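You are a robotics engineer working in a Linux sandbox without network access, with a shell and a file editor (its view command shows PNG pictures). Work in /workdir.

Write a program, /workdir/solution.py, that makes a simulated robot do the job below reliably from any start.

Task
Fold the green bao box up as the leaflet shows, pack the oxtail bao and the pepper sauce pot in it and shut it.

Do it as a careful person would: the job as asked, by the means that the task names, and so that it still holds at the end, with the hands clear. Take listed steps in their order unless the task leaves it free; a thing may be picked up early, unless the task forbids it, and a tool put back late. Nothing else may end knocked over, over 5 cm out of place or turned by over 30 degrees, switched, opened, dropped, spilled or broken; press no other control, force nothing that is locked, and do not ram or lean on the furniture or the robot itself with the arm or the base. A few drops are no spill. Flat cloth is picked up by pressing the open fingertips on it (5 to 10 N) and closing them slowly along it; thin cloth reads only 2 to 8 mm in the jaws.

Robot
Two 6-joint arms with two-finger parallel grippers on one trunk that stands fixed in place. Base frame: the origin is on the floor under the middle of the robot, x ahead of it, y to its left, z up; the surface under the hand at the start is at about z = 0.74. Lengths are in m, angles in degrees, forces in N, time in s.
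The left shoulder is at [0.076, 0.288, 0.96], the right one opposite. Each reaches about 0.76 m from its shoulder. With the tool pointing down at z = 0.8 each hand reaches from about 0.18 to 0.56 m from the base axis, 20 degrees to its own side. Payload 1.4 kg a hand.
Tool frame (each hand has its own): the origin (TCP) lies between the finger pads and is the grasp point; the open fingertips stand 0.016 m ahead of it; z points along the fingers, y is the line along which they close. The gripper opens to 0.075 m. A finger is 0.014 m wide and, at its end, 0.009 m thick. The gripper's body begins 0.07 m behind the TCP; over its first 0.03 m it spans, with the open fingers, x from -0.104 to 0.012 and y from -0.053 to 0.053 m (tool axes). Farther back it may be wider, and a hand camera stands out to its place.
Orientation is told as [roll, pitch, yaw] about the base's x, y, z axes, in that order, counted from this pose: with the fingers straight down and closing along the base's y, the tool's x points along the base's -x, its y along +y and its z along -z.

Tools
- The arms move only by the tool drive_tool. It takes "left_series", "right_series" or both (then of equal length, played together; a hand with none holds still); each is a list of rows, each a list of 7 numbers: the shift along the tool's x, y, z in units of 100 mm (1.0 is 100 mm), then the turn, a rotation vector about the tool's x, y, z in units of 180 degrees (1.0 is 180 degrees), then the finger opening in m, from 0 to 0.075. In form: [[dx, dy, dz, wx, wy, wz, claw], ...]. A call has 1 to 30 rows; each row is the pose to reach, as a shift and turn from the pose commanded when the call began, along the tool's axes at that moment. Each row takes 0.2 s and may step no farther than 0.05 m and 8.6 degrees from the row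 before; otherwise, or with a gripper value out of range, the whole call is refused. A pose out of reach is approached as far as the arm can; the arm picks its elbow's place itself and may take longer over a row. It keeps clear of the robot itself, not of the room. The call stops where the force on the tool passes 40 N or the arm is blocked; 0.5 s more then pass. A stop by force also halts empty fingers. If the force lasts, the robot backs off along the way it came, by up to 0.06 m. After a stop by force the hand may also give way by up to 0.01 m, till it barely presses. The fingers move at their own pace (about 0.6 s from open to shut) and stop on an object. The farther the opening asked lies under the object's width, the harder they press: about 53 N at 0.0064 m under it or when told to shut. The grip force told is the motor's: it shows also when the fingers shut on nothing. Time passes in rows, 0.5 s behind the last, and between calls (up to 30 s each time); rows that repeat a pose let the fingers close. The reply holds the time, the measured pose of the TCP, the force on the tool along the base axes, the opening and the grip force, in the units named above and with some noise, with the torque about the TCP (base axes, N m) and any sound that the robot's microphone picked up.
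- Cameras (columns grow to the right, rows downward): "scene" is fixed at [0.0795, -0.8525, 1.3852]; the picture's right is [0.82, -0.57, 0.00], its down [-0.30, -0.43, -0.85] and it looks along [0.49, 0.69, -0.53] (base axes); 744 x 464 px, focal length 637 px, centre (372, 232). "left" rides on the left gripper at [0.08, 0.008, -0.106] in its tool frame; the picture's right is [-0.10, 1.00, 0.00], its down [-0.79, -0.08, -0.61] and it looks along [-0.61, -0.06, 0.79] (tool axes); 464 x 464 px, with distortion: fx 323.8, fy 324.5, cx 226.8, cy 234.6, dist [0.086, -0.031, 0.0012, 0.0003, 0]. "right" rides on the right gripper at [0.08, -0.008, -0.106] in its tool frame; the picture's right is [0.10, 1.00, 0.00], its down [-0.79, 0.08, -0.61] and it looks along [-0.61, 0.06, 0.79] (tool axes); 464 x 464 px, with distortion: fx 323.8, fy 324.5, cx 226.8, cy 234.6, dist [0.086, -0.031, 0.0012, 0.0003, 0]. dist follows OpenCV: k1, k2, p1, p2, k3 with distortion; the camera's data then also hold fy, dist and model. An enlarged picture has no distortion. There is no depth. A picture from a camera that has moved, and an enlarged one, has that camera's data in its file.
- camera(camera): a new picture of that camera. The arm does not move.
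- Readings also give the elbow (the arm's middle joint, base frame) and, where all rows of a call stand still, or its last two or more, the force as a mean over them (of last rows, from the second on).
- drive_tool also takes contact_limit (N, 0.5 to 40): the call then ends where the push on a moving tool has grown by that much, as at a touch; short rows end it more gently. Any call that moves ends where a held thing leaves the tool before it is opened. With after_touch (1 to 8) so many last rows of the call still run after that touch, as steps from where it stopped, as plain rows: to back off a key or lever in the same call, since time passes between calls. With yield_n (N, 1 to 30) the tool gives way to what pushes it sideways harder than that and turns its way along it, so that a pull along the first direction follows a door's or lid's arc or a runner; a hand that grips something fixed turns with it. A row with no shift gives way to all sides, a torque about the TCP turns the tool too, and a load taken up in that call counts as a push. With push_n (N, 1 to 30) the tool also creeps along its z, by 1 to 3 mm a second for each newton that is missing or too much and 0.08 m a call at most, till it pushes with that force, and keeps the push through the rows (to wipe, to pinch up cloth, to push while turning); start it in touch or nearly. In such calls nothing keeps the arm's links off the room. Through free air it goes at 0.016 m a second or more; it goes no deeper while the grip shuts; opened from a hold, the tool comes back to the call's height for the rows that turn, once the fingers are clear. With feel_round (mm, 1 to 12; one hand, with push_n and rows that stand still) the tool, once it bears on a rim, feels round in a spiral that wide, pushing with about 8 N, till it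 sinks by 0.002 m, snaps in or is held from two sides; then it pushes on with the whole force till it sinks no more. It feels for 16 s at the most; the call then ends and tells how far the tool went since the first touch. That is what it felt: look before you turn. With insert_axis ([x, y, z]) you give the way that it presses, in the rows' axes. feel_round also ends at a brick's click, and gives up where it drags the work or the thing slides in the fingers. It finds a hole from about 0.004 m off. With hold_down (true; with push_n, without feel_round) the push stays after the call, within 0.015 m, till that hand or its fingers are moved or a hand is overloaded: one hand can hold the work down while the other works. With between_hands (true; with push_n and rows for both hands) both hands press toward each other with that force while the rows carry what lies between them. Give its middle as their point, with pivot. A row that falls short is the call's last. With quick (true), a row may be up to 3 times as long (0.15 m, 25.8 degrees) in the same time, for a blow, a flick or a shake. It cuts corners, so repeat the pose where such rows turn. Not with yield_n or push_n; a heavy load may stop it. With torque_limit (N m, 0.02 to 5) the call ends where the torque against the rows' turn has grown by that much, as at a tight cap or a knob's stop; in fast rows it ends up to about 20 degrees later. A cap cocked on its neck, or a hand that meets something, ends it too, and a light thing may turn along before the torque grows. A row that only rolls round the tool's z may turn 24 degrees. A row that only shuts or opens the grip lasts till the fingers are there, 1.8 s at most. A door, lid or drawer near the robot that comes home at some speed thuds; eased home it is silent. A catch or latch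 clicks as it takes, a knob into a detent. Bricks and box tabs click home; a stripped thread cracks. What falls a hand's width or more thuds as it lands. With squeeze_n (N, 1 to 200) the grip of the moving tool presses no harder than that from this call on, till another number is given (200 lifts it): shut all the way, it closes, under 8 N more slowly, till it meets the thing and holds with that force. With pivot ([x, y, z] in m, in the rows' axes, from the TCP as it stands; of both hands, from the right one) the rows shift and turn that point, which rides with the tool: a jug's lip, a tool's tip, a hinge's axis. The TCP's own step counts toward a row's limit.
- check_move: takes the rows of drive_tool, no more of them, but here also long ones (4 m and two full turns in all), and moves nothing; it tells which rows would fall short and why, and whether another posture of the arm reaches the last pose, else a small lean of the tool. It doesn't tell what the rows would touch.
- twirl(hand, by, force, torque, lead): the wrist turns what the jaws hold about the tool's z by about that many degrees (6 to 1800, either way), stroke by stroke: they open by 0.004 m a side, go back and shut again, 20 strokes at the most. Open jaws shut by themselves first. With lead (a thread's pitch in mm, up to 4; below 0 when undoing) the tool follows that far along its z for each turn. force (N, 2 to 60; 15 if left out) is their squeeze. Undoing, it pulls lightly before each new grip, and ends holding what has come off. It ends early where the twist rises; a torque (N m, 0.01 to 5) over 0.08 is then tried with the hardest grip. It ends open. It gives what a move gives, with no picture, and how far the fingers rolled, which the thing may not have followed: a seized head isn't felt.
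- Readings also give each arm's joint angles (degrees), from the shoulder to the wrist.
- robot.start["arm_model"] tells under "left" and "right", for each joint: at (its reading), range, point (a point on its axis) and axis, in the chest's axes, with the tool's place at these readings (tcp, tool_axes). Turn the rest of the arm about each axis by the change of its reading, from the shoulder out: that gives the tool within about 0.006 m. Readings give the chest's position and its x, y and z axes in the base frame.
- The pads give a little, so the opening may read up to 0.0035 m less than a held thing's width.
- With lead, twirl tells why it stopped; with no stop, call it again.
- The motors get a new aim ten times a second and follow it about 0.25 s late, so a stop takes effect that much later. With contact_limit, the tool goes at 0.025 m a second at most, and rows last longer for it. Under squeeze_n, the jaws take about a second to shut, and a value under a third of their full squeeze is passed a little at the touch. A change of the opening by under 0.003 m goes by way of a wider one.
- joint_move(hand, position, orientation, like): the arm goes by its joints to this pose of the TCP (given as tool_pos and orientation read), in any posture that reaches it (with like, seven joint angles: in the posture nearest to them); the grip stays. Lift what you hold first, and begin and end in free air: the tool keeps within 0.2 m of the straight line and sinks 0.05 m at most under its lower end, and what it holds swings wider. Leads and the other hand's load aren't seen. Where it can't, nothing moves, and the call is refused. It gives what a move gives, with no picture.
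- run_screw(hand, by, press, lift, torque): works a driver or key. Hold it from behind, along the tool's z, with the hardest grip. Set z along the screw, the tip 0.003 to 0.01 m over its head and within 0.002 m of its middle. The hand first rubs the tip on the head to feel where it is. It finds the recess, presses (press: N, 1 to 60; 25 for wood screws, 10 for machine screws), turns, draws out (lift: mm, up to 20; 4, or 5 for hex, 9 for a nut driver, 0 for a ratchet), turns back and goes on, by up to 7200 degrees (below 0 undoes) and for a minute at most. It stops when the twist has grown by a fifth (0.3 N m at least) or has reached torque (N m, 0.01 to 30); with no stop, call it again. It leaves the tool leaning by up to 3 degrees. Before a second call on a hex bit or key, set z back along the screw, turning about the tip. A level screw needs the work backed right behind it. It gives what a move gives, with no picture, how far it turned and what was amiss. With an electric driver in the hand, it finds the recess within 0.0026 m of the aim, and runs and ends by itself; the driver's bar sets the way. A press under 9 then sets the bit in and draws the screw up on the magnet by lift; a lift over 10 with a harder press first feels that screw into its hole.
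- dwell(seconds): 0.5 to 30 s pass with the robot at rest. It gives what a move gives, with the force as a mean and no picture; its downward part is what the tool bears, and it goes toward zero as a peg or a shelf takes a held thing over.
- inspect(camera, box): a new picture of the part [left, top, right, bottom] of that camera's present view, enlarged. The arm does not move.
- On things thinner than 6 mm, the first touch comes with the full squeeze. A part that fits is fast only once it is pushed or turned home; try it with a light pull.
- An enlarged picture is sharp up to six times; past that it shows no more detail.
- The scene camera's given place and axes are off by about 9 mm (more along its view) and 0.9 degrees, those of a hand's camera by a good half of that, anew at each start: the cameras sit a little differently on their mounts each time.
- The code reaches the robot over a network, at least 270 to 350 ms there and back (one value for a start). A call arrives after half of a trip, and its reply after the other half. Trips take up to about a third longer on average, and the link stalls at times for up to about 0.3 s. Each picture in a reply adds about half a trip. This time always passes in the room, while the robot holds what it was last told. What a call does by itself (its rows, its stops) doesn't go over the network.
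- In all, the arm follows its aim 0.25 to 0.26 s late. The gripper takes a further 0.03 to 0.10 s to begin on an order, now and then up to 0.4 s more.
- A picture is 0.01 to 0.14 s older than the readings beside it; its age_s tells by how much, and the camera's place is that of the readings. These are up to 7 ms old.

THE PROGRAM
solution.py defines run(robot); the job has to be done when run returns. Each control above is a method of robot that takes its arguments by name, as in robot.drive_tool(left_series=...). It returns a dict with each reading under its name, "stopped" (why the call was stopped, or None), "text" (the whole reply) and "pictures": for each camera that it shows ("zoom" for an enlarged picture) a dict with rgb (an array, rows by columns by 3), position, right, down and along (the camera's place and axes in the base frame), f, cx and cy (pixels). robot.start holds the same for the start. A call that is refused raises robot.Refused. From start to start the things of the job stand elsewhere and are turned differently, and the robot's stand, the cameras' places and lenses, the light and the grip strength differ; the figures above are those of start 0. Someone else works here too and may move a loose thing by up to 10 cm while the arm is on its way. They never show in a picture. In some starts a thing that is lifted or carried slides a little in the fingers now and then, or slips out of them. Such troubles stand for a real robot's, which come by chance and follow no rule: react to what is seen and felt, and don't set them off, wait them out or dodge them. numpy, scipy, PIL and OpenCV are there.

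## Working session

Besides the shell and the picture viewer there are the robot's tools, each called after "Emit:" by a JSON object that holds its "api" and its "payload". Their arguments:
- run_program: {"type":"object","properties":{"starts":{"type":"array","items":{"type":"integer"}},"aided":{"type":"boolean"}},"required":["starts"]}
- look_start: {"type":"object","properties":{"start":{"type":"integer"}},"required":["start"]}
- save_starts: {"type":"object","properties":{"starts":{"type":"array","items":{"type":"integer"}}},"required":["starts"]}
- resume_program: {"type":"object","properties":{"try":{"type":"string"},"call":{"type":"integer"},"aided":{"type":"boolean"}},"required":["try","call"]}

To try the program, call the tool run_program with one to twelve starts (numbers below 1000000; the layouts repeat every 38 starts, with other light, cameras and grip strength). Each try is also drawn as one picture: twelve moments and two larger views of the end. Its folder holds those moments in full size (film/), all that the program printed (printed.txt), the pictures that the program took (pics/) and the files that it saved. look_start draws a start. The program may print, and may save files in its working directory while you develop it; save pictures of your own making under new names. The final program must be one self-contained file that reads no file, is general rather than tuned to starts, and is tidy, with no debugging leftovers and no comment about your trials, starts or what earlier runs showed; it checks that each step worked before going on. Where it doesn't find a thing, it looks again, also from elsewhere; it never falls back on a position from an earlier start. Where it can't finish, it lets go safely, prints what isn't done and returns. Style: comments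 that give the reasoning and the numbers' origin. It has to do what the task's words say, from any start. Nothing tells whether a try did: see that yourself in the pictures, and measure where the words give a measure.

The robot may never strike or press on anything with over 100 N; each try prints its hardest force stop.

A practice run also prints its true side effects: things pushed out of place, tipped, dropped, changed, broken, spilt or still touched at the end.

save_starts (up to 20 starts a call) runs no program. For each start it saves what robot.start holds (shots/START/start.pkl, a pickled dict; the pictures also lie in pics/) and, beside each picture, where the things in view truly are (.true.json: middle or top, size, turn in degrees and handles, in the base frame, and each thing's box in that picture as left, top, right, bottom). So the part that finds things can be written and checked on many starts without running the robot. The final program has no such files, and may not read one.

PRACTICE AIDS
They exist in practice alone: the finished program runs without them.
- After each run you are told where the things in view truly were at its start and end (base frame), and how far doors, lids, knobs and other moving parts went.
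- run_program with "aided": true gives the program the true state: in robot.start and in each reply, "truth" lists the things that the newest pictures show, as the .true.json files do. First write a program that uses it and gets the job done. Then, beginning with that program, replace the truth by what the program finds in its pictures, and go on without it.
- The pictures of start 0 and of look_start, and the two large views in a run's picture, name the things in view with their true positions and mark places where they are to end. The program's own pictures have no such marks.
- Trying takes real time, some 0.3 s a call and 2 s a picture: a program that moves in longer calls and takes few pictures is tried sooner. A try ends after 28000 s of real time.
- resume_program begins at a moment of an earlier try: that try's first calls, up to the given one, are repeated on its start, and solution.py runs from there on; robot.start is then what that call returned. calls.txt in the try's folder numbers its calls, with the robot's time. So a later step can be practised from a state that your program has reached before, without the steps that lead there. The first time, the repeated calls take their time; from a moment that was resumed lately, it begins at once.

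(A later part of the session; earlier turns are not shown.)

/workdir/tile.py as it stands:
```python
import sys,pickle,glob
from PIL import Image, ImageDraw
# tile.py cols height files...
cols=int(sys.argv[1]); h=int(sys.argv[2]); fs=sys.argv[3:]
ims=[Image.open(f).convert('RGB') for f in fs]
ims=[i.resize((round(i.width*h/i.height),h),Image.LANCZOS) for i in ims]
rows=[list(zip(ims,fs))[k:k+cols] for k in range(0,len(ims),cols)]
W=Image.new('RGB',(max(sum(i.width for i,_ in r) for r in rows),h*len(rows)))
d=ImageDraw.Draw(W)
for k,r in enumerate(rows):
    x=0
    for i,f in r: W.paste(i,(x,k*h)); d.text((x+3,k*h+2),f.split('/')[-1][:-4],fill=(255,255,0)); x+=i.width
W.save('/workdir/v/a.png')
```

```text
truly, at the start (base frame, m): green bao box middle [0.3, 0.041, 0.741], turned -81.0 degrees; oxtail bao middle [0.277, 0.401, 0.761], turned -75.0 degrees; green bao box inside top [0.304, 0.041, 0.742], turned -81.0 degrees; pepper sauce pot middle [0.299, -0.222, 0.756], turned 54.0 degrees; green bao box right front ear middle [0.23, -0.085, 0.741], turned to -0.0 degrees (shut 90.0, open 0.0); green bao box left back ear middle [0.37, 0.166, 0.741], turned to 0.0 degrees (shut 90.0, open 0.0); green bao box right outer wall middle [0.319, -0.082, 0.741], turned to -0.0 degrees (shut 90.0, open 0.0); green bao box front wall middle [0.212, 0.027, 0.741], turned to 0.0 degrees (shut 90.0, open 0.0); green bao box right wall top middle [0.324, -0.118, 0.741], turned to 0.0 degrees (shut 90.0, open 0.0); green bao box left lid wing middle [0.46, 0.174, 0.741], turned to 0.0 degrees (shut 90.0, open 0.0); green bao box left wall top middle [0.276, 0.199, 0.741], turned to 0.0 degrees (shut 90.0, open 0.0); green bao box left inner wall middle [0.271, 0.234, 0.741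], turned to 0.0 degrees (shut 90.0, open 0.0); green bao box left outer wall middle [0.281, 0.164, 0.741], turned to -0.0 degrees (shut 90.0, open 0.0); green bao box right inner wall middle [0.33, -0.153, 0.741], turned to 0.0 degrees (shut 90.0, open 0.0); green bao box right back ear middle [0.404, -0.058, 0.741], turned to 0.0 degrees (shut 90.0, open 0.0); green bao box back wall middle [0.389, 0.054, 0.741], turned to -0.0 degrees (shut 90.0, open 0.0)
truly, at the end (base frame, m): green bao box middle [0.407, -0.003, 0.741], turned -90.0 degrees; green bao box right wall top middle [0.406, -0.092, 0.808], turned to 88.1 degrees (shut 90.0, open 0.0); green bao box left wall top middle [0.408, 0.086, 0.808], turned to 85.3 degrees (shut 90.0, open 0.0); green bao box right outer wall middle [0.406, -0.094, 0.775], turned to 89.6 degrees (shut 90.0, open 0.0); green bao box right lid wing middle [0.408, -0.085, 0.781], turned to 90.1 degrees (shut 90.0, open 0.0); green bao box right inner wall middle [0.406, -0.089, 0.775], turned to 91.2 degrees (shut 90.0, open 0.0); green bao box left outer wall middle [0.408, 0.088, 0.775], turned to 89.6 degrees (shut 90.0, open 0.0); green bao box left lid wing middle [0.409, 0.08, 0.781], turned to 89.2 degrees (shut 90.0, open 0.0); green bao box left front ear middle [0.377, 0.086, 0.773], turned to 89.5 degrees (shut 90.0, open 0.0); green bao box left inner wall middle [0.408, 0.083, 0.775], turned to 94.1 degrees (shut 90.0, open 0.0); green bao box lid middle [0.409, -0.003, 0.806], turned to 92.6 degrees (shut 90.0, open 0.0); green bao box front wall middle [0.351, -0.002, 0.774], turned to 90.2 degrees (shut 90.0, open 0.0); green bao box tuck flap middle [0.353, -0.002, 0.773], turned to 86.9 degrees (shut 90.0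, open 0.0); green bao box back wall middle [0.463, -0.003, 0.775], turned to 89.6 degrees (shut 90.0, open 0.0); leaflet middle [0.712, -0.256, 0.873], turned -94.0 degrees
truly, parts that move: green bao box right front ear turns from 90 (shut) to 0 (open) degrees: -0 at the start, -7.1 to 164.6 on the way, 89.5 at the end; green bao box left back ear turns from 90 (shut) to 0 (open) degrees: 0 at the start, -12.9 to 163.2 on the way, 89.5 at the end; green bao box right outer wall turns from 90 (shut) to 0 (open) degrees: -0 at the start, -3.4 to 90 on the way, 89.6 at the end; green bao box front wall turns from 90 (shut) to 0 (open) degrees: 0 at the start, 0 to 144.3 on the way, 90.2 at the end; green bao box right wall top turns from 90 (shut) to 0 (open) degrees: 0 at the start, -0.8 to 97 on the way, 88.1 at the end; green bao box left lid wing turns from 90 (shut) to 0 (open) degrees: 0 at the start, -35.8 to 163.9 on the way, 89.2 at the end; green bao box left wall top turns from 90 (shut) to 0 (open) degrees: 0 at the start, -0.6 to 87.9 on the way, 85.3 at the end; green bao box left inner wall turns from 90 (shut) to 0 (open) degrees: 0 at the start, -0.1 to 136.3 on the way, 94.1 at the end
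The box is folded, packed and shut.

start 36: the program ran to its end; ended at 1175 s after 512 calls; force stops 0; side effects: none; picture: runs/094_start36/film.png
truly, at the start (base frame, m): green bao box middle [0.447, 0.109, 0.741], turned -100.0 degrees; oxtail bao middle [0.476, 0.439, 0.761], turned 49.0 degrees; green bao box inside top [0.451, 0.108, 0.742], turned -100.0 degrees; pepper sauce pot middle [0.48, -0.155, 0.756], turned -103.0 degrees; square curry jar middle [0.505, -0.67, 0.79], turned -98.0 degrees; square allspice jar middle [0.595, -0.62, 0.79], turned -82.0 degrees; green bao box left inner wall middle [0.483, 0.301, 0.741], turned to 0.0 degrees (shut 90.0, open 0.0); green bao box right inner wall middle [0.412, -0.083, 0.741], turned to 0.0 degrees (shut 90.0, open 0.0); green bao box left front ear middle [0.381, 0.236, 0.741], turned to -0.0 degrees (shut 90.0, open 0.0); green bao box left wall top middle [0.476, 0.267, 0.741], turned to 0.0 degrees (shut 90.0, open 0.0)
truly, at the end (base frame, m): green bao box middle [0.404, -0.102, 0.798], turned -80.0 degrees; oxtail bao middle [0.399, 0.5, 0.761], turned 5.0 degrees; green bao box inside top [0.405, -0.101, 0.794], turned -80.0 degrees; pepper sauce pot middle [0.374, -0.41, 0.756], turned -103.0 degrees; green bao box right front ear middle [0.45, -0.184, 0.832], turned to 89.5 degrees (shut 90.0, open 0.0); green bao box right outer wall middle [0.452, -0.186, 0.798], turned to 89.6 degrees (shut 90.0, open 0.0); green bao box right inner wall middle [0.452, -0.181, 0.798], turned to 91.6 degrees (shut 90.0, open 0.0); green bao box front wall middle [0.434, -0.097, 0.858], turned to 85.6 degrees (shut 90.0, open 0.0); green bao box back wall middle [0.439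, -0.095, 0.742], turned to 87.6 degrees (shut 90.0, open 0.0); green bao box left front ear middle [0.421, -0.009, 0.834], turned to 89.5 degrees (shut 90.0, open 0.0); green bao box right lid wing middle [0.545, -0.187, 0.742], turned to 0.9 degrees (shut 90.0, open 0.0); green bao box left inner wall middle [0.424, -0.011, 0.801], turned to 94.1 degrees (shut 90.0, open 0.0); green bao box left outer wall middle [0.422, -0.006, 0.801], turned to 89.6 degrees (shut 90.0, open 0.0); green bao box left wall top middle [0.456, -0.003, 0.802], turned to 85.3 degrees (shut 90.0, open 0.0); green bao box lid middle [0.526, -0.08, 0.743], turned to 0.6 degrees (shut 90.0, open 0.0); green bao box left lid wing middle [0.509, 0.026, 0.743], turned to -3.3 degrees (shut 90.0, open 0.0)
truly, parts that move: green bao box left inner wall turns from 90 (shut) to 0 (open) degrees: 0 at the start, 0 to 137.2 on the way, 94.1 at the end; green bao box right inner wall turns from 90 (shut) to 0 (open) degrees: 0 at the start, -0.3 to 106.6 on the way, 91.6 at the end; green bao box left front ear turns from 90 (shut) to 0 (open) degrees: -0 at the start, -9.5 to 163.8 on the way, 89.5 at the end; green bao box left wall top turns from 90 (shut) to 0 (open) degrees: 0 at the start, -0.6 to 87.6 on the way, 85.3 at the end; green bao box front wall turns from 90 (shut) to 0 (open) degrees: 0 at the start, 0 to 145.6 on the way, 85.6 at the end; green bao box right front ear turns from 90 (shut) to 0 (open) degrees: -0 at the start, -9.5 to 165 on the way, 89.5 at the end; green bao box left outer wall turns from 90 (shut) to 0 (open) degrees: -0 at the start, -0.7 to 90.4 on the way, 89.6 at the end; green bao box right outer wall turns from 90 (shut) to 0 (open) degrees: -0 at the start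, -2.2 to 90.1 on the way, 89.6 at the end
Stopped: the box was not recognised. Not done: pack the bao and the pot; fold the lid's wings and tuck; shut the lid.

start 37: the program ran to its end; ended at 1156 s after 518 calls; force stops 0; side effects: none; picture: runs/094_start37/film.png
truly, at the start (base frame, m): green bao box middle [0.364, 0.104, 0.741], turned -73.0 degrees; oxtail bao middle [0.445, 0.405, 0.761], turned -9.0 degrees; green bao box inside top [0.367, 0.105, 0.742], turned -73.0 degrees; pepper sauce pot middle [0.422, -0.206, 0.756], turned 151.0 degrees; green bao box right front ear middle [0.313, -0.03, 0.741], turned to -0.0 degrees (shut 90.0, open 0.0); green bao box front wall middle [0.278, 0.077, 0.741], turned to 0.0 degrees (shut 90.0, open 0.0); green bao box right outer wall middle [0.401, -0.015, 0.741], turned to -0.0 degrees (shut 90.0, open 0.0); green bao box right wall top middle [0.411, -0.049, 0.741], turned to 0.0 degrees (shut 90.0, open 0.0); green bao box right inner wall middle [0.422, -0.083, 0.741], turned to 0.0 degrees (shut 90.0, open 0.0); green bao box right back ear middle [0.481, 0.022, 0.741], turned to 0.0 degrees (shut 90.0, open 0.0); green bao box left front ear middle [0.246, 0.186, 0.741], turned to -0.0 degrees (shut 90.0, open 0.0); green bao box back wall middle [0.449, 0.131, 0.741], turned to -0.0 degrees (shut 90.0, open 0.0); green bao box left outer wall middle [0.327, 0.223, 0.741], turned to -0.0 degrees (shut 90.0, open 0.0); green bao box left wall top middle [0.316, 0.257, 0.741], turned to 0.0 degrees (shut 90.0, open 0.0); green bao box left inner wall middle [0.305, 0.291, 0.741], turned to 0.0 degrees (shut 90.0, open 0.0); green bao box left back ear middle [0.414, 0.238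, 0.741], turned to 0.0 degrees (shut 90.0, open 0.0)
truly, at the end (base frame, m): green bao box middle [0.421, 0.001, 0.741], turned -89.0 degrees; green bao box left wall top middle [0.42, 0.09, 0.808], turned to 84.8 degrees (shut 90.0, open 0.0); green bao box right wall top middle [0.422, -0.088, 0.808], turned to 88.3 degrees (shut 90.0, open 0.0); green bao box left outer wall middle [0.42, 0.092, 0.775], turned to 89.6 degrees (shut 90.0, open 0.0); green bao box left lid wing middle [0.422, 0.084, 0.782], turned to 89.9 degrees (shut 90.0, open 0.0); green bao box right outer wall middle [0.422, -0.09, 0.775], turned to 89.6 degrees (shut 90.0, open 0.0); green bao box left inner wall middle [0.42, 0.087, 0.775], turned to 94.6 degrees (shut 90.0, open 0.0); green bao box right lid wing middle [0.423, -0.082, 0.782], turned to 89.2 degrees (shut 90.0, open 0.0); green bao box right inner wall middle [0.422, -0.085, 0.775], turned to 91.1 degrees (shut 90.0, open 0.0); green bao box lid middle [0.423, 0.001, 0.808], turned to 91.5 degrees (shut 90.0, open 0.0); green bao box tuck flap middle [0.368, 0.0, 0.777], turned to 88.0 degrees (shut 90.0, open 0.0); green bao box front wall middle [0.365, 0.0, 0.774], turned to 89.6 degrees (shut 90.0, open 0.0); green bao box back wall middle [0.477, 0.001, 0.775], turned to 89.0 degrees (shut 90.0, open 0.0); leaflet middle [0.69, -0.253, 0.873], turned -77.0 degrees
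truly, parts that move: green bao box right front ear turns from 90 (shut) to 0 (open) degrees: -0 at the start, -7.6 to 163.5 on the way, 89.5 at the end; green bao box front wall turns from 90 (shut) to 0 (open) degrees: 0 at the start, 0 to 144.6 on the way, 89.6 at the end; green bao box right outer wall turns from 90 (shut) to 0 (open) degrees: -0 at the start, -2.4 to 89.9 on the way, 89.6 at the end; green bao box right wall top turns from 90 (shut) to 0 (open) degrees: 0 at the start, -0.8 to 97.9 on the way, 88.3 at the end; green bao box right inner wall turns from 90 (shut) to 0 (open) degrees: 0 at the start, -0.6 to 106.8 on the way, 91.1 at the end; green bao box right back ear turns from 90 (shut) to 0 (open) degrees: 0 at the start, -14.2 to 163.5 on the way, 89.5 at the end; green bao box left front ear turns from 90 (shut) to 0 (open) degrees: -0 at the start, -7.6 to 164.3 on the way, 89.5 at the end; green bao box back wall turns from 90 (shut) to 0 (open) degrees: -0 at the start, -0 to 147.5 on the way, 89 at the end
The box is folded, packed and shut.

start 1003: the program ran to its end; ended at 1093 s after 494 calls; force stops 0; side effects: none; picture: runs/094_start1003/film.png
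truly, at the start (base frame, m): green bao box middle [0.378, 0.09, 0.741], turned -94.0 degrees; oxtail bao middle [0.308, 0.349, 0.761], turned 149.0 degrees; green bao box inside top [0.382, 0.09, 0.742], turned -94.0 degrees; pepper sauce pot middle [0.505, -0.253, 0.756], turned -60.0 degrees; green bao box left inner wall middle [0.39, 0.285, 0.741], turned to 0.0 degrees (shut 90.0, open 0.0); green bao box left wall top middle [0.388, 0.25, 0.741], turned to 0.0 degrees (shut 90.0, open 0.0); green bao box left outer wall middle [0.386, 0.214, 0.741], turned to -0.0 degrees (shut 90.0, open 0.0); green bao box left front ear middle [0.297, 0.208, 0.741], turned to -0.0 degrees (shut 90.0, open 0.0); green bao box left back ear middle [0.473, 0.197, 0.741], turned to 0.0 degrees (shut 90.0, open 0.0); green bao box front wall middle [0.289, 0.095, 0.741], turned to 0.0 degrees (shut 90.0, open 0.0); green bao box left lid wing middle [0.563, 0.186, 0.741], turned to 0.0 degrees (shut 90.0, open 0.0); green bao box back wall middle [0.467, 0.084, 0.741], turned to -0.0 degrees (shut 90.0, open 0.0); green bao box lid middle [0.555, 0.079, 0.741], turned to -0.0 degrees (shut 90.0, open 0.0); green bao box right front ear middle [0.283, -0.018, 0.741], turned to -0.0 degrees (shut 90.0, open 0.0); green bao box right outer wall middle [0.37, -0.034, 0.741], turned to -0.0 degrees (shut 90.0, open 0.0); green bao box right back ear middle [0.459, -0.029, 0.741], turned to 0.0 degrees (shut 90.0, open 0.0)
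truly, at the end (base frame, m): green bao box middle [0.417, -0.001, 0.741], turned -91.0 degrees; green bao box right wall top middle [0.416, -0.09, 0.808], turned to 87.6 degrees (shut 90.0, open 0.0); green bao box left wall top middle [0.418, 0.087, 0.808], turned to 85.1 degrees (shut 90.0, open 0.0); green bao box right outer wall middle [0.416, -0.092, 0.775], turned to 89.6 degrees (shut 90.0, open 0.0); green bao box right lid wing middle [0.418, -0.084, 0.781], turned to 89.9 degrees (shut 90.0, open 0.0); green bao box left outer wall middle [0.418, 0.09, 0.775], turned to 89.6 degrees (shut 90.0, open 0.0); green bao box right inner wall middle [0.416, -0.087, 0.775], turned to 91.8 degrees (shut 90.0, open 0.0); green bao box left lid wing middle [0.42, 0.081, 0.781], turned to 89.9 degrees (shut 90.0, open 0.0); green bao box left inner wall middle [0.418, 0.085, 0.775], turned to 94.3 degrees (shut 90.0, open 0.0); green bao box lid middle [0.419, -0.001, 0.806], turned to 92.6 degrees (shut 90.0, open 0.0); green bao box front wall middle [0.361, -0.001, 0.774], turned to 90.1 degrees (shut 90.0, open 0.0); green bao box tuck flap middle [0.363, -0.001, 0.773], turned to 86.9 degrees (shut 90.0, open 0.0); green bao box back wall middle [0.473, -0.002, 0.775], turned to 89.6 degrees (shut 90.0, open 0.0); leaflet middle [0.717, -0.257, 0.873], turned -101.0 degrees
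truly, parts that move: green bao box left inner wall turns from 90 (shut) to 0 (open) degrees: 0 at the start, 0 to 133 on the way, 94.3 at the end; green bao box left wall top turns from 90 (shut) to 0 (open) degrees: 0 at the start, -0.6 to 87.6 on the way, 85.1 at the end; green bao box left outer wall turns from 90 (shut) to 0 (open) degrees: -0 at the start, -0.6 to 90.4 on the way, 89.6 at the end; green bao box left front ear turns from 90 (shut) to 0 (open) degrees: -0 at the start, -6.5 to 164.8 on the way, 89.5 at the end; green bao box left back ear turns from 90 (shut) to 0 (open) degrees: 0 at the start, -14 to 162.7 on the way, 89.5 at the end; green bao box front wall turns from 90 (shut) to 0 (open) degrees: 0 at the start, 0 to 143.9 on the way, 90.1 at the end; green bao box left lid wing turns from 90 (shut) to 0 (open) degrees: 0 at the start, -38.2 to 166.3 on the way, 89.9 at the end; green bao box back wall turns from 90 (shut) to 0 (open) degrees: -0 at the start, -0 to 147.4 on the way, 89.6 at the end
The box is folded, packed and shut.

start 2417: the program ran to its end; ended at 1167 s after 505 calls; force stops 0; side effects: none; picture: runs/094_start2417/film.png
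truly, at the start (base frame, m): green bao box middle [0.318, -0.009, 0.741], turned -91.0 degrees; oxtail bao middle [0.325, 0.339, 0.761], turned -166.0 degrees; green bao box inside top [0.322, -0.009, 0.742], turned -91.0 degrees; pepper sauce pot middle [0.347, -0.403, 0.756], turned 154.0 degrees; green bao box left front ear middle [0.233, 0.106, 0.741], turned to -0.0 degrees (shut 90.0, open 0.0); green bao box left outer wall middle [0.321, 0.115, 0.741], turned to -0.0 degrees (shut 90.0, open 0.0); green bao box front wall middle [0.229, -0.007, 0.741], turned to 0.0 degrees (shut 90.0, open 0.0); green bao box left wall top middle [0.322, 0.151, 0.741], turned to 0.0 degrees (shut 90.0, open 0.0); green bao box left inner wall middle [0.323, 0.186, 0.741], turned to 0.0 degrees (shut 90.0, open 0.0); green bao box left back ear middle [0.409, 0.102, 0.741], turned to 0.0 degrees (shut 90.0, open 0.0); green bao box back wall middle [0.408, -0.011, 0.741], turned to -0.0 degrees (shut 90.0, open 0.0); green bao box right front ear middle [0.228, -0.12, 0.741], turned to -0.0 degrees (shut 90.0, open 0.0); green bao box right outer wall middle [0.316, -0.134, 0.741], turned to -0.0 degrees (shut 90.0, open 0.0); green bao box left lid wing middle [0.499, 0.095, 0.741], turned to 0.0 degrees (shut 90.0, open 0.0); green bao box right back ear middle [0.404, -0.124, 0.741], turned to 0.0 degrees (shut 90.0, open 0.0); square allspice jar middle [0.495, -0.77, 0.79], turned -82.0 degrees
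truly, at the end (base frame, m): green bao box left wall top middle [0.418, 0.092, 0.808], turned to 84.1 degrees (shut 90.0, open 0.0); green bao box right wall top middle [0.414, -0.085, 0.808], turned to 88.3 degrees (shut 90.0, open 0.0); green bao box left outer wall middle [0.418, 0.094, 0.775], turned to 89.6 degrees (shut 90.0, open 0.0); green bao box left lid wing middle [0.42, 0.086, 0.781], turned to 89.9 degrees (shut 90.0, open 0.0); green bao box left inner wall middle [0.418, 0.089, 0.776], turned to 95.3 degrees (shut 90.0, open 0.0); green bao box right outer wall middle [0.414, -0.088, 0.775], turned to 89.6 degrees (shut 90.0, open 0.0); green bao box right lid wing middle [0.416, -0.079, 0.781], turned to 91.3 degrees (shut 90.0, open 0.0); green bao box right inner wall middle [0.414, -0.083, 0.775], turned to 91.1 degrees (shut 90.0, open 0.0); green bao box lid middle [0.418, 0.003, 0.806], turned to 92.8 degrees (shut 90.0, open 0.0); green bao box front wall middle [0.36, 0.004, 0.774], turned to 90.3 degrees (shut 90.0, open 0.0); green bao box back wall middle [0.472, 0.002, 0.775], turned to 89.4 degrees (shut 90.0, open 0.0); leaflet middle [0.715, -0.343, 0.873], turned -91.0 degrees
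truly, parts that move: green bao box left front ear turns from 90 (shut) to 0 (open) degrees: -0 at the start, -8.6 to 162.9 on the way, 89.5 at the end; green bao box left outer wall turns from 90 (shut) to 0 (open) degrees: -0 at the start, -0.7 to 90.4 on the way, 89.6 at the end; green bao box front wall turns from 90 (shut) to 0 (open) degrees: 0 at the start, 0 to 145.2 on the way, 90.3 at the end; green bao box left wall top turns from 90 (shut) to 0 (open) degrees: 0 at the start, -0.6 to 87.4 on the way, 84.1 at the end; green bao box left inner wall turns from 90 (shut) to 0 (open) degrees: 0 at the start, 0 to 136.5 on the way, 95.3 at the end; green bao box left back ear turns from 90 (shut) to 0 (open) degrees: 0 at the start, -12.7 to 164.1 on the way, 89.5 at the end; green bao box back wall turns from 90 (shut) to 0 (open) degrees: -0 at the start, -0 to 146.7 on the way, 89.4 at the end; green bao box right front ear turns from 90 (shut) to 0 (open) degrees: -0 at the start, -8.6 to 164.1 on the way, 89.5 at the end
The box is folded, packed and shut.

start 5150: the program ran to its end; ended at 1197 s after 547 calls; force stops 1, the hardest at 40 N; side effects: none; picture: runs/094_start5150/film.png
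truly, at the start (base frame, m): green bao box middle [0.303, -0.011, 0.741], turned -58.0 degrees; oxtail bao middle [0.463, 0.335, 0.761], turned -36.0 degrees; green bao box inside top [0.306, -0.009, 0.742], turned -58.0 degrees; pepper sauce pot middle [0.242, -0.326, 0.756], turned 163.0 degrees; green bao box left back ear middle [0.318, 0.132, 0.741], turned to 0.0 degrees (shut 90.0, open 0.0); green bao box left outer wall middle [0.237, 0.095, 0.741], turned to -0.0 degrees (shut 90.0, open 0.0); green bao box left wall top middle [0.219, 0.126, 0.741], turned to 0.0 degrees (shut 90.0, open 0.0); green bao box left lid wing middle [0.398, 0.174, 0.741], turned to 0.0 degrees (shut 90.0, open 0.0); green bao box back wall middle [0.379, 0.036, 0.741], turned to -0.0 degrees (shut 90.0, open 0.0); green bao box left inner wall middle [0.2, 0.156, 0.741], turned to 0.0 degrees (shut 90.0, open 0.0); green bao box lid middle [0.454, 0.082, 0.741], turned to -0.0 degrees (shut 90.0, open 0.0); green bao box right front ear middle [0.287, -0.153, 0.741], turned to -0.0 degrees (shut 90.0, open 0.0); green bao box right outer wall middle [0.368, -0.117, 0.741], turned to -0.0 degrees (shut 90.0, open 0.0); green bao box left front ear middle [0.168, 0.04, 0.741], turned to -0.0 degrees (shut 90.0, open 0.0); green bao box right wall top middle [0.386, -0.147, 0.741], turned to 0.0 degrees (shut 90.0, open 0.0); green bao box front wall middle [0.227, -0.057, 0.741], turned to 0.0 degrees (shut 90.0, open 0.0)
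truly, at the end (base frame, m): green bao box middle [0.409, 0.004, 0.741], turned -91.0 degrees; green bao box left wall top middle [0.411, 0.093, 0.808], turned to 87.7 degrees (shut 90.0, open 0.0); green bao box right wall top middle [0.408, -0.084, 0.808], turned to 88.5 degrees (shut 90.0, open 0.0); green bao box left outer wall middle [0.411, 0.095, 0.775], turned to 89.6 degrees (shut 90.0, open 0.0); green bao box left lid wing middle [0.414, 0.087, 0.781], turned to 89.2 degrees (shut 90.0, open 0.0); green bao box right outer wall middle [0.408, -0.087, 0.775], turned to 89.6 degrees (shut 90.0, open 0.0); green bao box left inner wall middle [0.411, 0.09, 0.775], turned to 91.6 degrees (shut 90.0, open 0.0); green bao box right lid wing middle [0.412, -0.079, 0.781], turned to 89.2 degrees (shut 90.0, open 0.0); green bao box right front ear middle [0.377, -0.084, 0.773], turned to 89.5 degrees (shut 90.0, open 0.0); green bao box right inner wall middle [0.408, -0.082, 0.775], turned to 90.9 degrees (shut 90.0, open 0.0); green bao box lid middle [0.413, 0.004, 0.806], turned to 94.0 degrees (shut 90.0, open 0.0); green bao box tuck flap middle [0.357, 0.005, 0.773], turned to 85.4 degrees (shut 90.0, open 0.0); green bao box front wall middle [0.353, 0.005, 0.774], turned to 89.5 degrees (shut 90.0, open 0.0); green bao box back wall middle [0.467, 0.004, 0.775], turned to 88.2 degrees (shut 90.0, open 0.0); leaflet middle [0.692, -0.258, 0.873], turned -78.0 degrees
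truly, parts that move: green bao box left back ear turns from 90 (shut) to 0 (open) degrees: 0 at the start, -15.4 to 164.5 on the way, 89.5 at the end; green bao box left outer wall turns from 90 (shut) to 0 (open) degrees: -0 at the start, -0.7 to 90.3 on the way, 89.6 at the end; green bao box left wall top turns from 90 (shut) to 0 (open) degrees: 0 at the start, -0.5 to 97.6 on the way, 87.7 at the end; green bao box left lid wing turns from 90 (shut) to 0 (open) degrees: 0 at the start, -38.3 to 162 on the way, 89.2 at the end; green bao box back wall turns from 90 (shut) to 0 (open) degrees: -0 at the start, -0 to 148 on the way, 88.2 at the end; green bao box left inner wall turns from 90 (shut) to 0 (open) degrees: 0 at the start, 0 to 107.7 on the way, 91.6 at the end; green bao box lid turns from 90 (shut) to 0 (open) degrees: -0 at the start, -2.2 to 94 on the way, 94 at the end; green bao box right front ear turns from 90 (shut) to 0 (open) degrees: -0 at the start, -7.4 to 165.2 on the way, 89.5 at the end
The box is folded, packed and shut.

start 7781: the program ran to its end; ended at 1171 s after 520 calls; force stops 0; side effects: none; picture: runs/094_start7781/film.png
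truly, at the start (base frame, m): green bao box middle [0.48, 0.039, 0.741], turned -59.0 degrees; oxtail bao middle [0.354, 0.344, 0.761], turned -109.0 degrees; green bao box inside top [0.483, 0.041, 0.742], turned -59.0 degrees; pepper sauce pot middle [0.317, -0.142, 0.756], turned 87.0 degrees; green bao box left inner wall middle [0.379, 0.206, 0.741], turned to 0.0 degrees (shut 90.0, open 0.0); green bao box left wall top middle [0.397, 0.176, 0.741], turned to 0.0 degrees (shut 90.0, open 0.0); green bao box left outer wall middle [0.415, 0.145, 0.741], turned to -0.0 degrees (shut 90.0, open 0.0); green bao box left back ear middle [0.496, 0.181, 0.741], turned to 0.0 degrees (shut 90.0, open 0.0); green bao box left front ear middle [0.346, 0.09, 0.741], turned to -0.0 degrees (shut 90.0, open 0.0); green bao box left lid wing middle [0.577, 0.223, 0.741], turned to 0.0 degrees (shut 90.0, open 0.0); green bao box front wall middle [0.403, -0.007, 0.741], turned to 0.0 degrees (shut 90.0, open 0.0); green bao box back wall middle [0.556, 0.085, 0.741], turned to -0.0 degrees (shut 90.0, open 0.0); green bao box right front ear middle [0.463, -0.104, 0.741], turned to -0.0 degrees (shut 90.0, open 0.0); green bao box lid middle [0.632, 0.13, 0.741], turned to -0.0 degrees (shut 90.0, open 0.0); green bao box right outer wall middle [0.544, -0.068, 0.741], turned to -0.0 degrees (shut 90.0, open 0.0); green bao box right wall top middle [0.562, -0.099, 0.741], turned to 0.0 degrees (shut 90.0, open 0.0)
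truly, at the end (base frame, m): green bao box middle [0.423, 0.001, 0.741], turned -89.0 degrees; green bao box left wall top middle [0.421, 0.089, 0.808], turned to 85.2 degrees (shut 90.0, open 0.0); green bao box right wall top middle [0.425, -0.088, 0.808], turned to 87.6 degrees (shut 90.0, open 0.0); green bao box left outer wall middle [0.421, 0.092, 0.775], turned to 89.6 degrees (shut 90.0, open 0.0); green bao box right front ear middle [0.394, -0.089, 0.773], turned to 89.5 degrees (shut 90.0, open 0.0); green bao box left front ear middle [0.39, 0.089, 0.773], turned to 89.5 degrees (shut 90.0, open 0.0); green bao box right outer wall middle [0.425, -0.09, 0.775], turned to 89.6 degrees (shut 90.0, open 0.0); green bao box left lid wing middle [0.423, 0.083, 0.781], turned to 90.3 degrees (shut 90.0, open 0.0); green bao box right lid wing middle [0.426, -0.082, 0.781], turned to 89.2 degrees (shut 90.0, open 0.0); green bao box left inner wall middle [0.421, 0.087, 0.775], turned to 94.1 degrees (shut 90.0, open 0.0); green bao box right inner wall middle [0.425, -0.085, 0.775], turned to 91.8 degrees (shut 90.0, open 0.0); green bao box lid middle [0.424, 0.001, 0.806], turned to 92.4 degrees (shut 90.0, open 0.0); green bao box front wall middle [0.367, -0.001, 0.774], turned to 89.9 degrees (shut 90.0, open 0.0); green bao box tuck flap middle [0.369, -0.001, 0.773], turned to 87.1 degrees (shut 90.0, open 0.0); green bao box back wall middle [0.479, 0.002, 0.775], turned to 89.8 degrees (shut 90.0, open 0.0); leaflet middle [0.823, -0.231, 0.873], turned -91.0 degrees
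truly, parts that move: green bao box left inner wall turns from 90 (shut) to 0 (open) degrees: 0 at the start, 0 to 137.6 on the way, 94.1 at the end; green bao box left wall top turns from 90 (shut) to 0 (open) degrees: 0 at the start, -0.5 to 88 on the way, 85.2 at the end; green bao box left outer wall turns from 90 (shut) to 0 (open) degrees: -0 at the start, -0.9 to 90.4 on the way, 89.6 at the end; green bao box left back ear turns from 90 (shut) to 0 (open) degrees: 0 at the start, -13.3 to 162.8 on the way, 89.5 at the end; green bao box left front ear turns from 90 (shut) to 0 (open) degrees: -0 at the start, -8.4 to 163.7 on the way, 89.5 at the end; green bao box left lid wing turns from 90 (shut) to 0 (open) degrees: 0 at the start, -38.1 to 167.3 on the way, 90.3 at the end; green bao box front wall turns from 90 (shut) to 0 (open) degrees: 0 at the start, 0 to 145 on the way, 89.9 at the end; green bao box back wall turns from 90 (shut) to 0 (open) degrees: -0 at the start, -0 to 147 on the way, 89.8 at the end
The box is folded, packed and shut.

start 31416: the program ran to its end; ended at 1152 s after 499 calls; force stops 0; side effects: none; picture: runs/094_start31416/film.png
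truly, at the start (base frame, m): green bao box middle [0.425, 0.058, 0.741], turned -128.0 degrees; oxtail bao middle [0.373, 0.312, 0.761], turned 102.0 degrees; green bao box inside top [0.428, 0.055, 0.742], turned -128.0 degrees; pepper sauce pot middle [0.492, -0.395, 0.756], turned 155.0 degrees; green bao box front wall middle [0.355, 0.113, 0.741], turned to 0.0 degrees (shut 90.0, open 0.0); green bao box left front ear middle [0.426, 0.201, 0.741], turned to -0.0 degrees (shut 90.0, open 0.0); green bao box right inner wall middle [0.304, -0.096, 0.741], turned to 0.0 degrees (shut 90.0, open 0.0); green bao box right wall top middle [0.326, -0.068, 0.741], turned to 0.0 degrees (shut 90.0, open 0.0); green bao box right back ear middle [0.424, -0.086, 0.741], turned to 0.0 degrees (shut 90.0, open 0.0); green bao box right outer wall middle [0.348, -0.04, 0.741], turned to -0.0 degrees (shut 90.0, open 0.0); green bao box left outer wall middle [0.502, 0.156, 0.741], turned to -0.0 degrees (shut 90.0, open 0.0); green bao box right lid wing middle [0.499, -0.137, 0.741], turned to 0.0 degrees (shut 90.0, open 0.0); green bao box right front ear middle [0.286, 0.023, 0.741], turned to -0.0 degrees (shut 90.0, open 0.0); green bao box left wall top middle [0.524, 0.184, 0.741], turned to 0.0 degrees (shut 90.0, open 0.0); green bao box left inner wall middle [0.545, 0.212, 0.741], turned to 0.0 degrees (shut 90.0, open 0.0); green bao box back wall middle [0.495, 0.003, 0.741], turned to -0.0 degrees (shut 90.0, open 0.0)
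truly, at the end (base frame, m): green bao box middle [0.412, 0.002, 0.741], turned -90.0 degrees; oxtail bao middle [0.401, 0.496, 0.761], turned 117.0 degrees; green bao box inside top [0.416, 0.001, 0.742], turned -90.0 degrees; pepper sauce pot middle [0.371, -0.409, 0.756], turned 156.0 degrees; green bao box right lid wing middle [0.467, -0.107, 0.864], turned to -0.3 degrees (shut 90.0, open 0.0); green bao box left lid wing middle [0.47, 0.109, 0.864], turned to -3.2 degrees (shut 90.0, open 0.0); green bao box left wall top middle [0.413, 0.09, 0.809], turned to 77.1 degrees (shut 90.0, open 0.0); green bao box right inner wall middle [0.41, -0.194, 0.741], turned to 0.0 degrees (shut 90.0, open 0.0); green bao box right wall top middle [0.411, -0.159, 0.741], turned to 0.2 degrees (shut 90.0, open 0.0); green bao box left front ear middle [0.378, 0.09, 0.776], turned to 89.5 degrees (shut 90.0, open 0.0); green bao box left outer wall middle [0.413, 0.093, 0.775], turned to 89.7 degrees (shut 90.0, open 0.0); green bao box right front ear middle [0.376, -0.087, 0.776], turned to 89.1 degrees (shut 90.0, open 0.0); green bao box left inner wall middle [0.413, 0.087, 0.776], turned to 102.2 degrees (shut 90.0, open 0.0); green bao box right outer wall middle [0.411, -0.123, 0.741], turned to 0.1 degrees (shut 90.0, open 0.0); green bao box right back ear middle [0.442, -0.088, 0.773], turned to 87.9 degrees (shut 90.0, open 0.0); green bao box left back ear middle [0.444, 0.09, 0.773], turned to 89.5 degrees (shut 90.0, open 0.0)
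truly, parts that move: green bao box front wall turns from 90 (shut) to 0 (open) degrees: 0 at the start, 0 to 141.9 on the way, 83.3 at the end; green bao box left front ear turns from 90 (shut) to 0 (open) degrees: -0 at the start, -4.8 to 167.8 on the way, 89.5 at the end; green bao box right inner wall turns from 90 (shut) to 0 (open) degrees: 0 at the start, 0 to 0.8 on the way, 0 at the end; green bao box right wall top turns from 90 (shut) to 0 (open) degrees: 0 at the start, -0.7 to 0.7 on the way, 0.2 at the end; green bao box right back ear turns from 90 (shut) to 0 (open) degrees: 0 at the start, -15.3 to 164.3 on the way, 87.9 at the end; green bao box right outer wall turns from 90 (shut) to 0 (open) degrees: -0 at the start, -0 to 2.2 on the way, 0.1 at the end; green bao box left outer wall turns from 90 (shut) to 0 (open) degrees: -0 at the start, -0.7 to 90.4 on the way, 89.7 at the end; green bao box right lid wing turns from 90 (shut) to 0 (open) degrees: 0 at the start, -0.4 to 0.2 on the way, -0.3 at the end
Stopped: the left side wall is not locked. Not done: fold and lock the side walls; pack the bao and the pot; fold the lid's wings and tuck; shut the lid.

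start 90210: the program ran to its end; ended at 1209 s after 543 calls; force stops 0; side effects: none; picture: runs/094_start90210/film.png
truly, at the start (base frame, m): green bao box middle [0.447, 0.109, 0.741], turned -100.0 degrees; oxtail bao middle [0.476, 0.439, 0.761], turned 49.0 degrees; green bao box inside top [0.451, 0.108, 0.742], turned -100.0 degrees; pepper sauce pot middle [0.48, -0.155, 0.756], turned -103.0 degrees; green bao box left front ear middle [0.381, 0.236, 0.741], turned to -0.0 degrees (shut 90.0, open 0.0); green bao box front wall middle [0.36, 0.125, 0.741], turned to 0.0 degrees (shut 90.0, open 0.0); green bao box left outer wall middle [0.47, 0.231, 0.741], turned to -0.0 degrees (shut 90.0, open 0.0); green bao box left wall top middle [0.476, 0.266, 0.741], turned to 0.0 degrees (shut 90.0, open 0.0); green bao box left inner wall middle [0.483, 0.301, 0.741], turned to 0.0 degrees (shut 90.0, open 0.0); square curry jar middle [0.505, -0.67, 0.79], turned -98.0 degrees; green bao box right front ear middle [0.341, 0.013, 0.741], turned to -0.0 degrees (shut 90.0, open 0.0); green bao box left back ear middle [0.554, 0.204, 0.741], turned to 0.0 degrees (shut 90.0, open 0.0); square allspice jar middle [0.595, -0.62, 0.79], turned -82.0 degrees; green bao box back wall middle [0.536, 0.093, 0.741], turned to -0.0 degrees (shut 90.0, open 0.0); green bao box right outer wall middle [0.425, -0.014, 0.741], turned to -0.0 degrees (shut 90.0, open 0.0); green bao box right back ear middle [0.514, -0.018, 0.741], turned to 0.0 degrees (shut 90.0, open 0.0)
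truly, at the end (base frame, m): green bao box left wall top middle [0.42, 0.09, 0.808], turned to 85.5 degrees (shut 90.0, open 0.0); green bao box right wall top middle [0.417, -0.088, 0.808], turned to 87.6 degrees (shut 90.0, open 0.0); green bao box left outer wall middle [0.42, 0.092, 0.775], turned to 89.6 degrees (shut 90.0, open 0.0); green bao box left inner wall middle [0.419, 0.087, 0.775], turned to 93.8 degrees (shut 90.0, open 0.0); green bao box right outer wall middle [0.417, -0.09, 0.775], turned to 89.6 degrees (shut 90.0, open 0.0); green bao box right lid wing middle [0.42, -0.081, 0.781], turned to 90.5 degrees (shut 90.0, open 0.0); green bao box right inner wall middle [0.417, -0.085, 0.775], turned to 91.8 degrees (shut 90.0, open 0.0); green bao box lid middle [0.421, 0.001, 0.806], turned to 93.4 degrees (shut 90.0, open 0.0); green bao box front wall middle [0.362, 0.002, 0.774], turned to 89.4 degrees (shut 90.0, open 0.0); green bao box tuck flap middle [0.365, 0.002, 0.773], turned to 86.0 degrees (shut 90.0, open 0.0); green bao box back wall middle [0.475, 0.0, 0.775], turned to 88.7 degrees (shut 90.0, open 0.0); leaflet middle [0.785, -0.204, 0.873], turned -100.0 degrees
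truly, parts that move: green bao box left front ear turns from 90 (shut) to 0 (open) degrees: -0 at the start, -7.4 to 163.2 on the way, 89.5 at the end; green bao box front wall turns from 90 (shut) to 0 (open) degrees: 0 at the start, 0 to 144.5 on the way, 89.4 at the end; green bao box left outer wall turns from 90 (shut) to 0 (open) degrees: -0 at the start, -0.6 to 90.4 on the way, 89.6 at the end; green bao box left wall top turns from 90 (shut) to 0 (open) degrees: 0 at the start, -0.5 to 87.9 on the way, 85.5 at the end; green bao box left inner wall turns from 90 (shut) to 0 (open) degrees: 0 at the start, 0 to 132.7 on the way, 93.8 at the end; green bao box right front ear turns from 90 (shut) to 0 (open) degrees: -0 at the start, -7.5 to 164.1 on the way, 89.5 at the end; green bao box left back ear turns from 90 (shut) to 0 (open) degrees: 0 at the start, -15 to 163.5 on the way, 89.5 at the end; green bao box back wall turns from 90 (shut) to 0 (open) degrees: -0 at the start, -0 to 147.8 on the way, 88.7 at the end
The box is folded, packed and shut.
```

View /workdir/runs/094_start34/film.png

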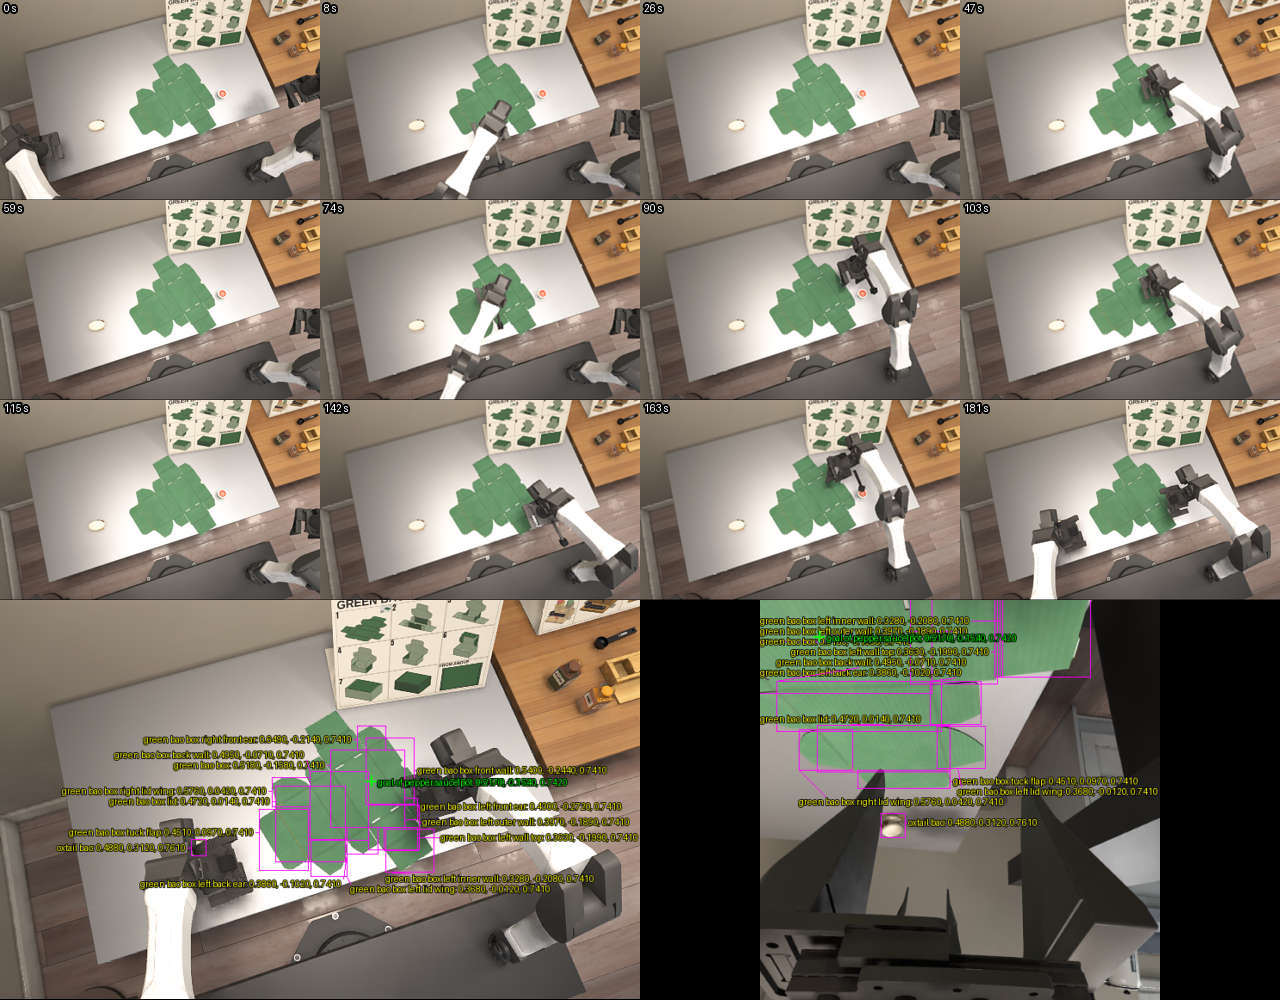

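View /workdir/runs/094_start36/film.png

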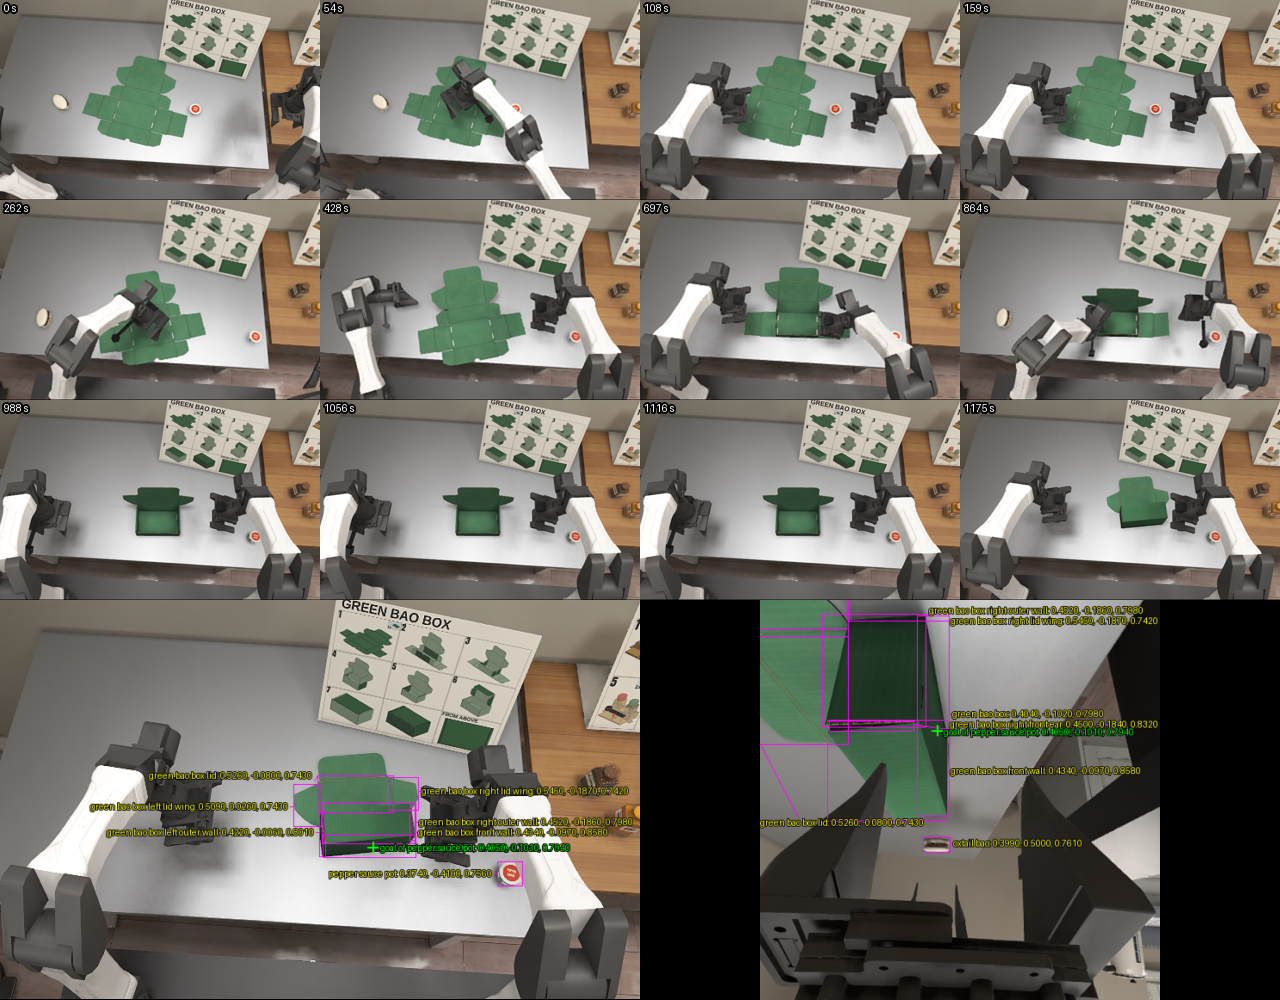

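```bash
cd /workdir; head -5 runs/094_start36/calls.txt | cut -c1-300; tail -3 runs/094_start36/calls.txt | cut -c1-300; ls runs/094_start36/pics | grep png | tail -60 | tr '\n' ' '; ls runs/094_start36/
```

```text
1 2.7 s drive_tool
2 3.1 s camera
3 3.8 s inspect
4 7.6 s drive_tool
5 7.9 s camera
510 1172.3 s camera
511 1174.5 s drive_tool
512 1174.8 s camera
416_right.png 417_zoom.png 428_right.png 429_zoom.png 437_right.png 438_zoom.png 440_right.png 441_zoom.png 456_left.png 457_right.png 458_zoom.png 461_left.png 465_left.png 468_left.png 469_right.png 470_zoom.png 472_left.png 474_scene.png 476_left.png 477_scene.png 479_left.png 480_scene.png 482_left.png 483_scene.png 485_left.png 488_left.png 491_left.png 494_left.png 497_left.png 498_right.png 499_zoom.png 501_left.png 503_scene.png 505_left.png 506_scene.png 508_left.png 509_scene.png 511_left.png 512_scene.png 514_left.png 527_left.png 530_left.png 531_right.png 532_zoom.png 534_left.png 536_scene.png 538_left.png 539_scene.png 541_left.png 542_scene.png 544_left.png 545_scene.png 547_left.png 550_left.png 553_left.png 554_right.png 555_zoom.png 557_left.png 560_right.png 562_scene.png calls.txt
film
film.png
pics
printed.txt
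solution.py
```

```bash
cd /workdir; P=runs/094_start36/pics; python3 tile.py 6 300 $P/461_left.png $P/465_left.png $P/468_left.png $P/472_left.png $P/476_left.png $P/479_left.png $P/482_left.png $P/485_left.png $P/488_left.png $P/491_left.png $P/494_left.png $P/497_left.png $P/501_left.png $P/514_left.png $P/527_left.png $P/530_left.png $P/534_left.png $P/547_left.png $P/550_left.png $P/553_left.png $P/554_right.png $P/557_left.png; sed -n '415,512p' runs/094_start36/calls.txt | awk '{printf "%s:%s:%s ", $1,$2,$4}'
```

```text
415:959.4:camera 416:962.8:drive_tool 417:966.3:drive_tool 418:966.6:camera 419:967.1:camera 420:967.6:inspect 421:975.1:drive_tool 422:975.4:camera 423:978.4:drive_tool 424:978.7:camera 425:984.2:drive_tool 426:984.6:camera 427:987.7:camera 428:992.4:drive_tool 429:992.7:camera 430:995.5:camera 431:1001.0:drive_tool 432:1001.3:camera 433:1004.3:camera 434:1011.1:drive_tool 435:1011.5:camera 436:1014.6:check_move 437:1018.9:drive_tool 438:1019.4:camera 439:1020.5:check_move 440:1022.4:drive_tool 441:1022.8:camera 442:1023.9:check_move 443:1025.8:drive_tool 444:1026.2:camera 445:1029.8:drive_tool 446:1033.2:drive_tool 447:1033.6:camera 448:1034.1:camera 449:1034.6:inspect 450:1042.7:drive_tool 451:1043.1:camera 452:1046.2:drive_tool 453:1046.7:camera 454:1053.1:drive_tool 455:1053.4:camera 456:1056.3:camera 457:1061.7:drive_tool 458:1062.0:camera 459:1065.0:camera 460:1069.6:drive_tool 461:1069.9:camera 462:1073.0:camera 463:1079.8:drive_tool 464:1080.2:camera 465:1082.7:check_move 466:1083.0:check_move 467:1083.4:check_move 468:1083.8:check_move 469:1084.1:check_move 470:1084.5:check_move 471:1084.8:check_move 472:1085.2:check_move 473:1085.6:check_move 474:1085.9:check_move 475:1086.3:check_move 476:1088.2:drive_tool 477:1088.6:camera 478:1092.2:drive_tool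 479:1094.5:drive_tool 480:1094.8:camera 481:1095.3:camera 482:1095.8:inspect 483:1102.7:drive_tool 484:1103.0:camera 485:1106.2:drive_tool 486:1106.5:camera 487:1112.8:drive_tool 488:1113.2:camera 489:1116.0:camera 490:1121.2:drive_tool 491:1121.5:camera 492:1124.1:camera 493:1129.3:drive_tool 494:1129.7:camera 495:1132.8:camera 496:1139.6:drive_tool 497:1140.0:camera 498:1142.5:check_move 499:1146.0:drive_tool 500:1146.4:camera 501:1150.0:drive_tool 502:1152.5:drive_tool 503:1152.8:camera 504:1153.4:camera 505:1153.9:inspect 506:1167.8:drive_tool 507:1168.2:camera 508:1170.2:drive_tool 509:1172.0:drive_tool 510:1172.3:camera 511:1174.5:drive_tool 512:1174.8:camera 
```

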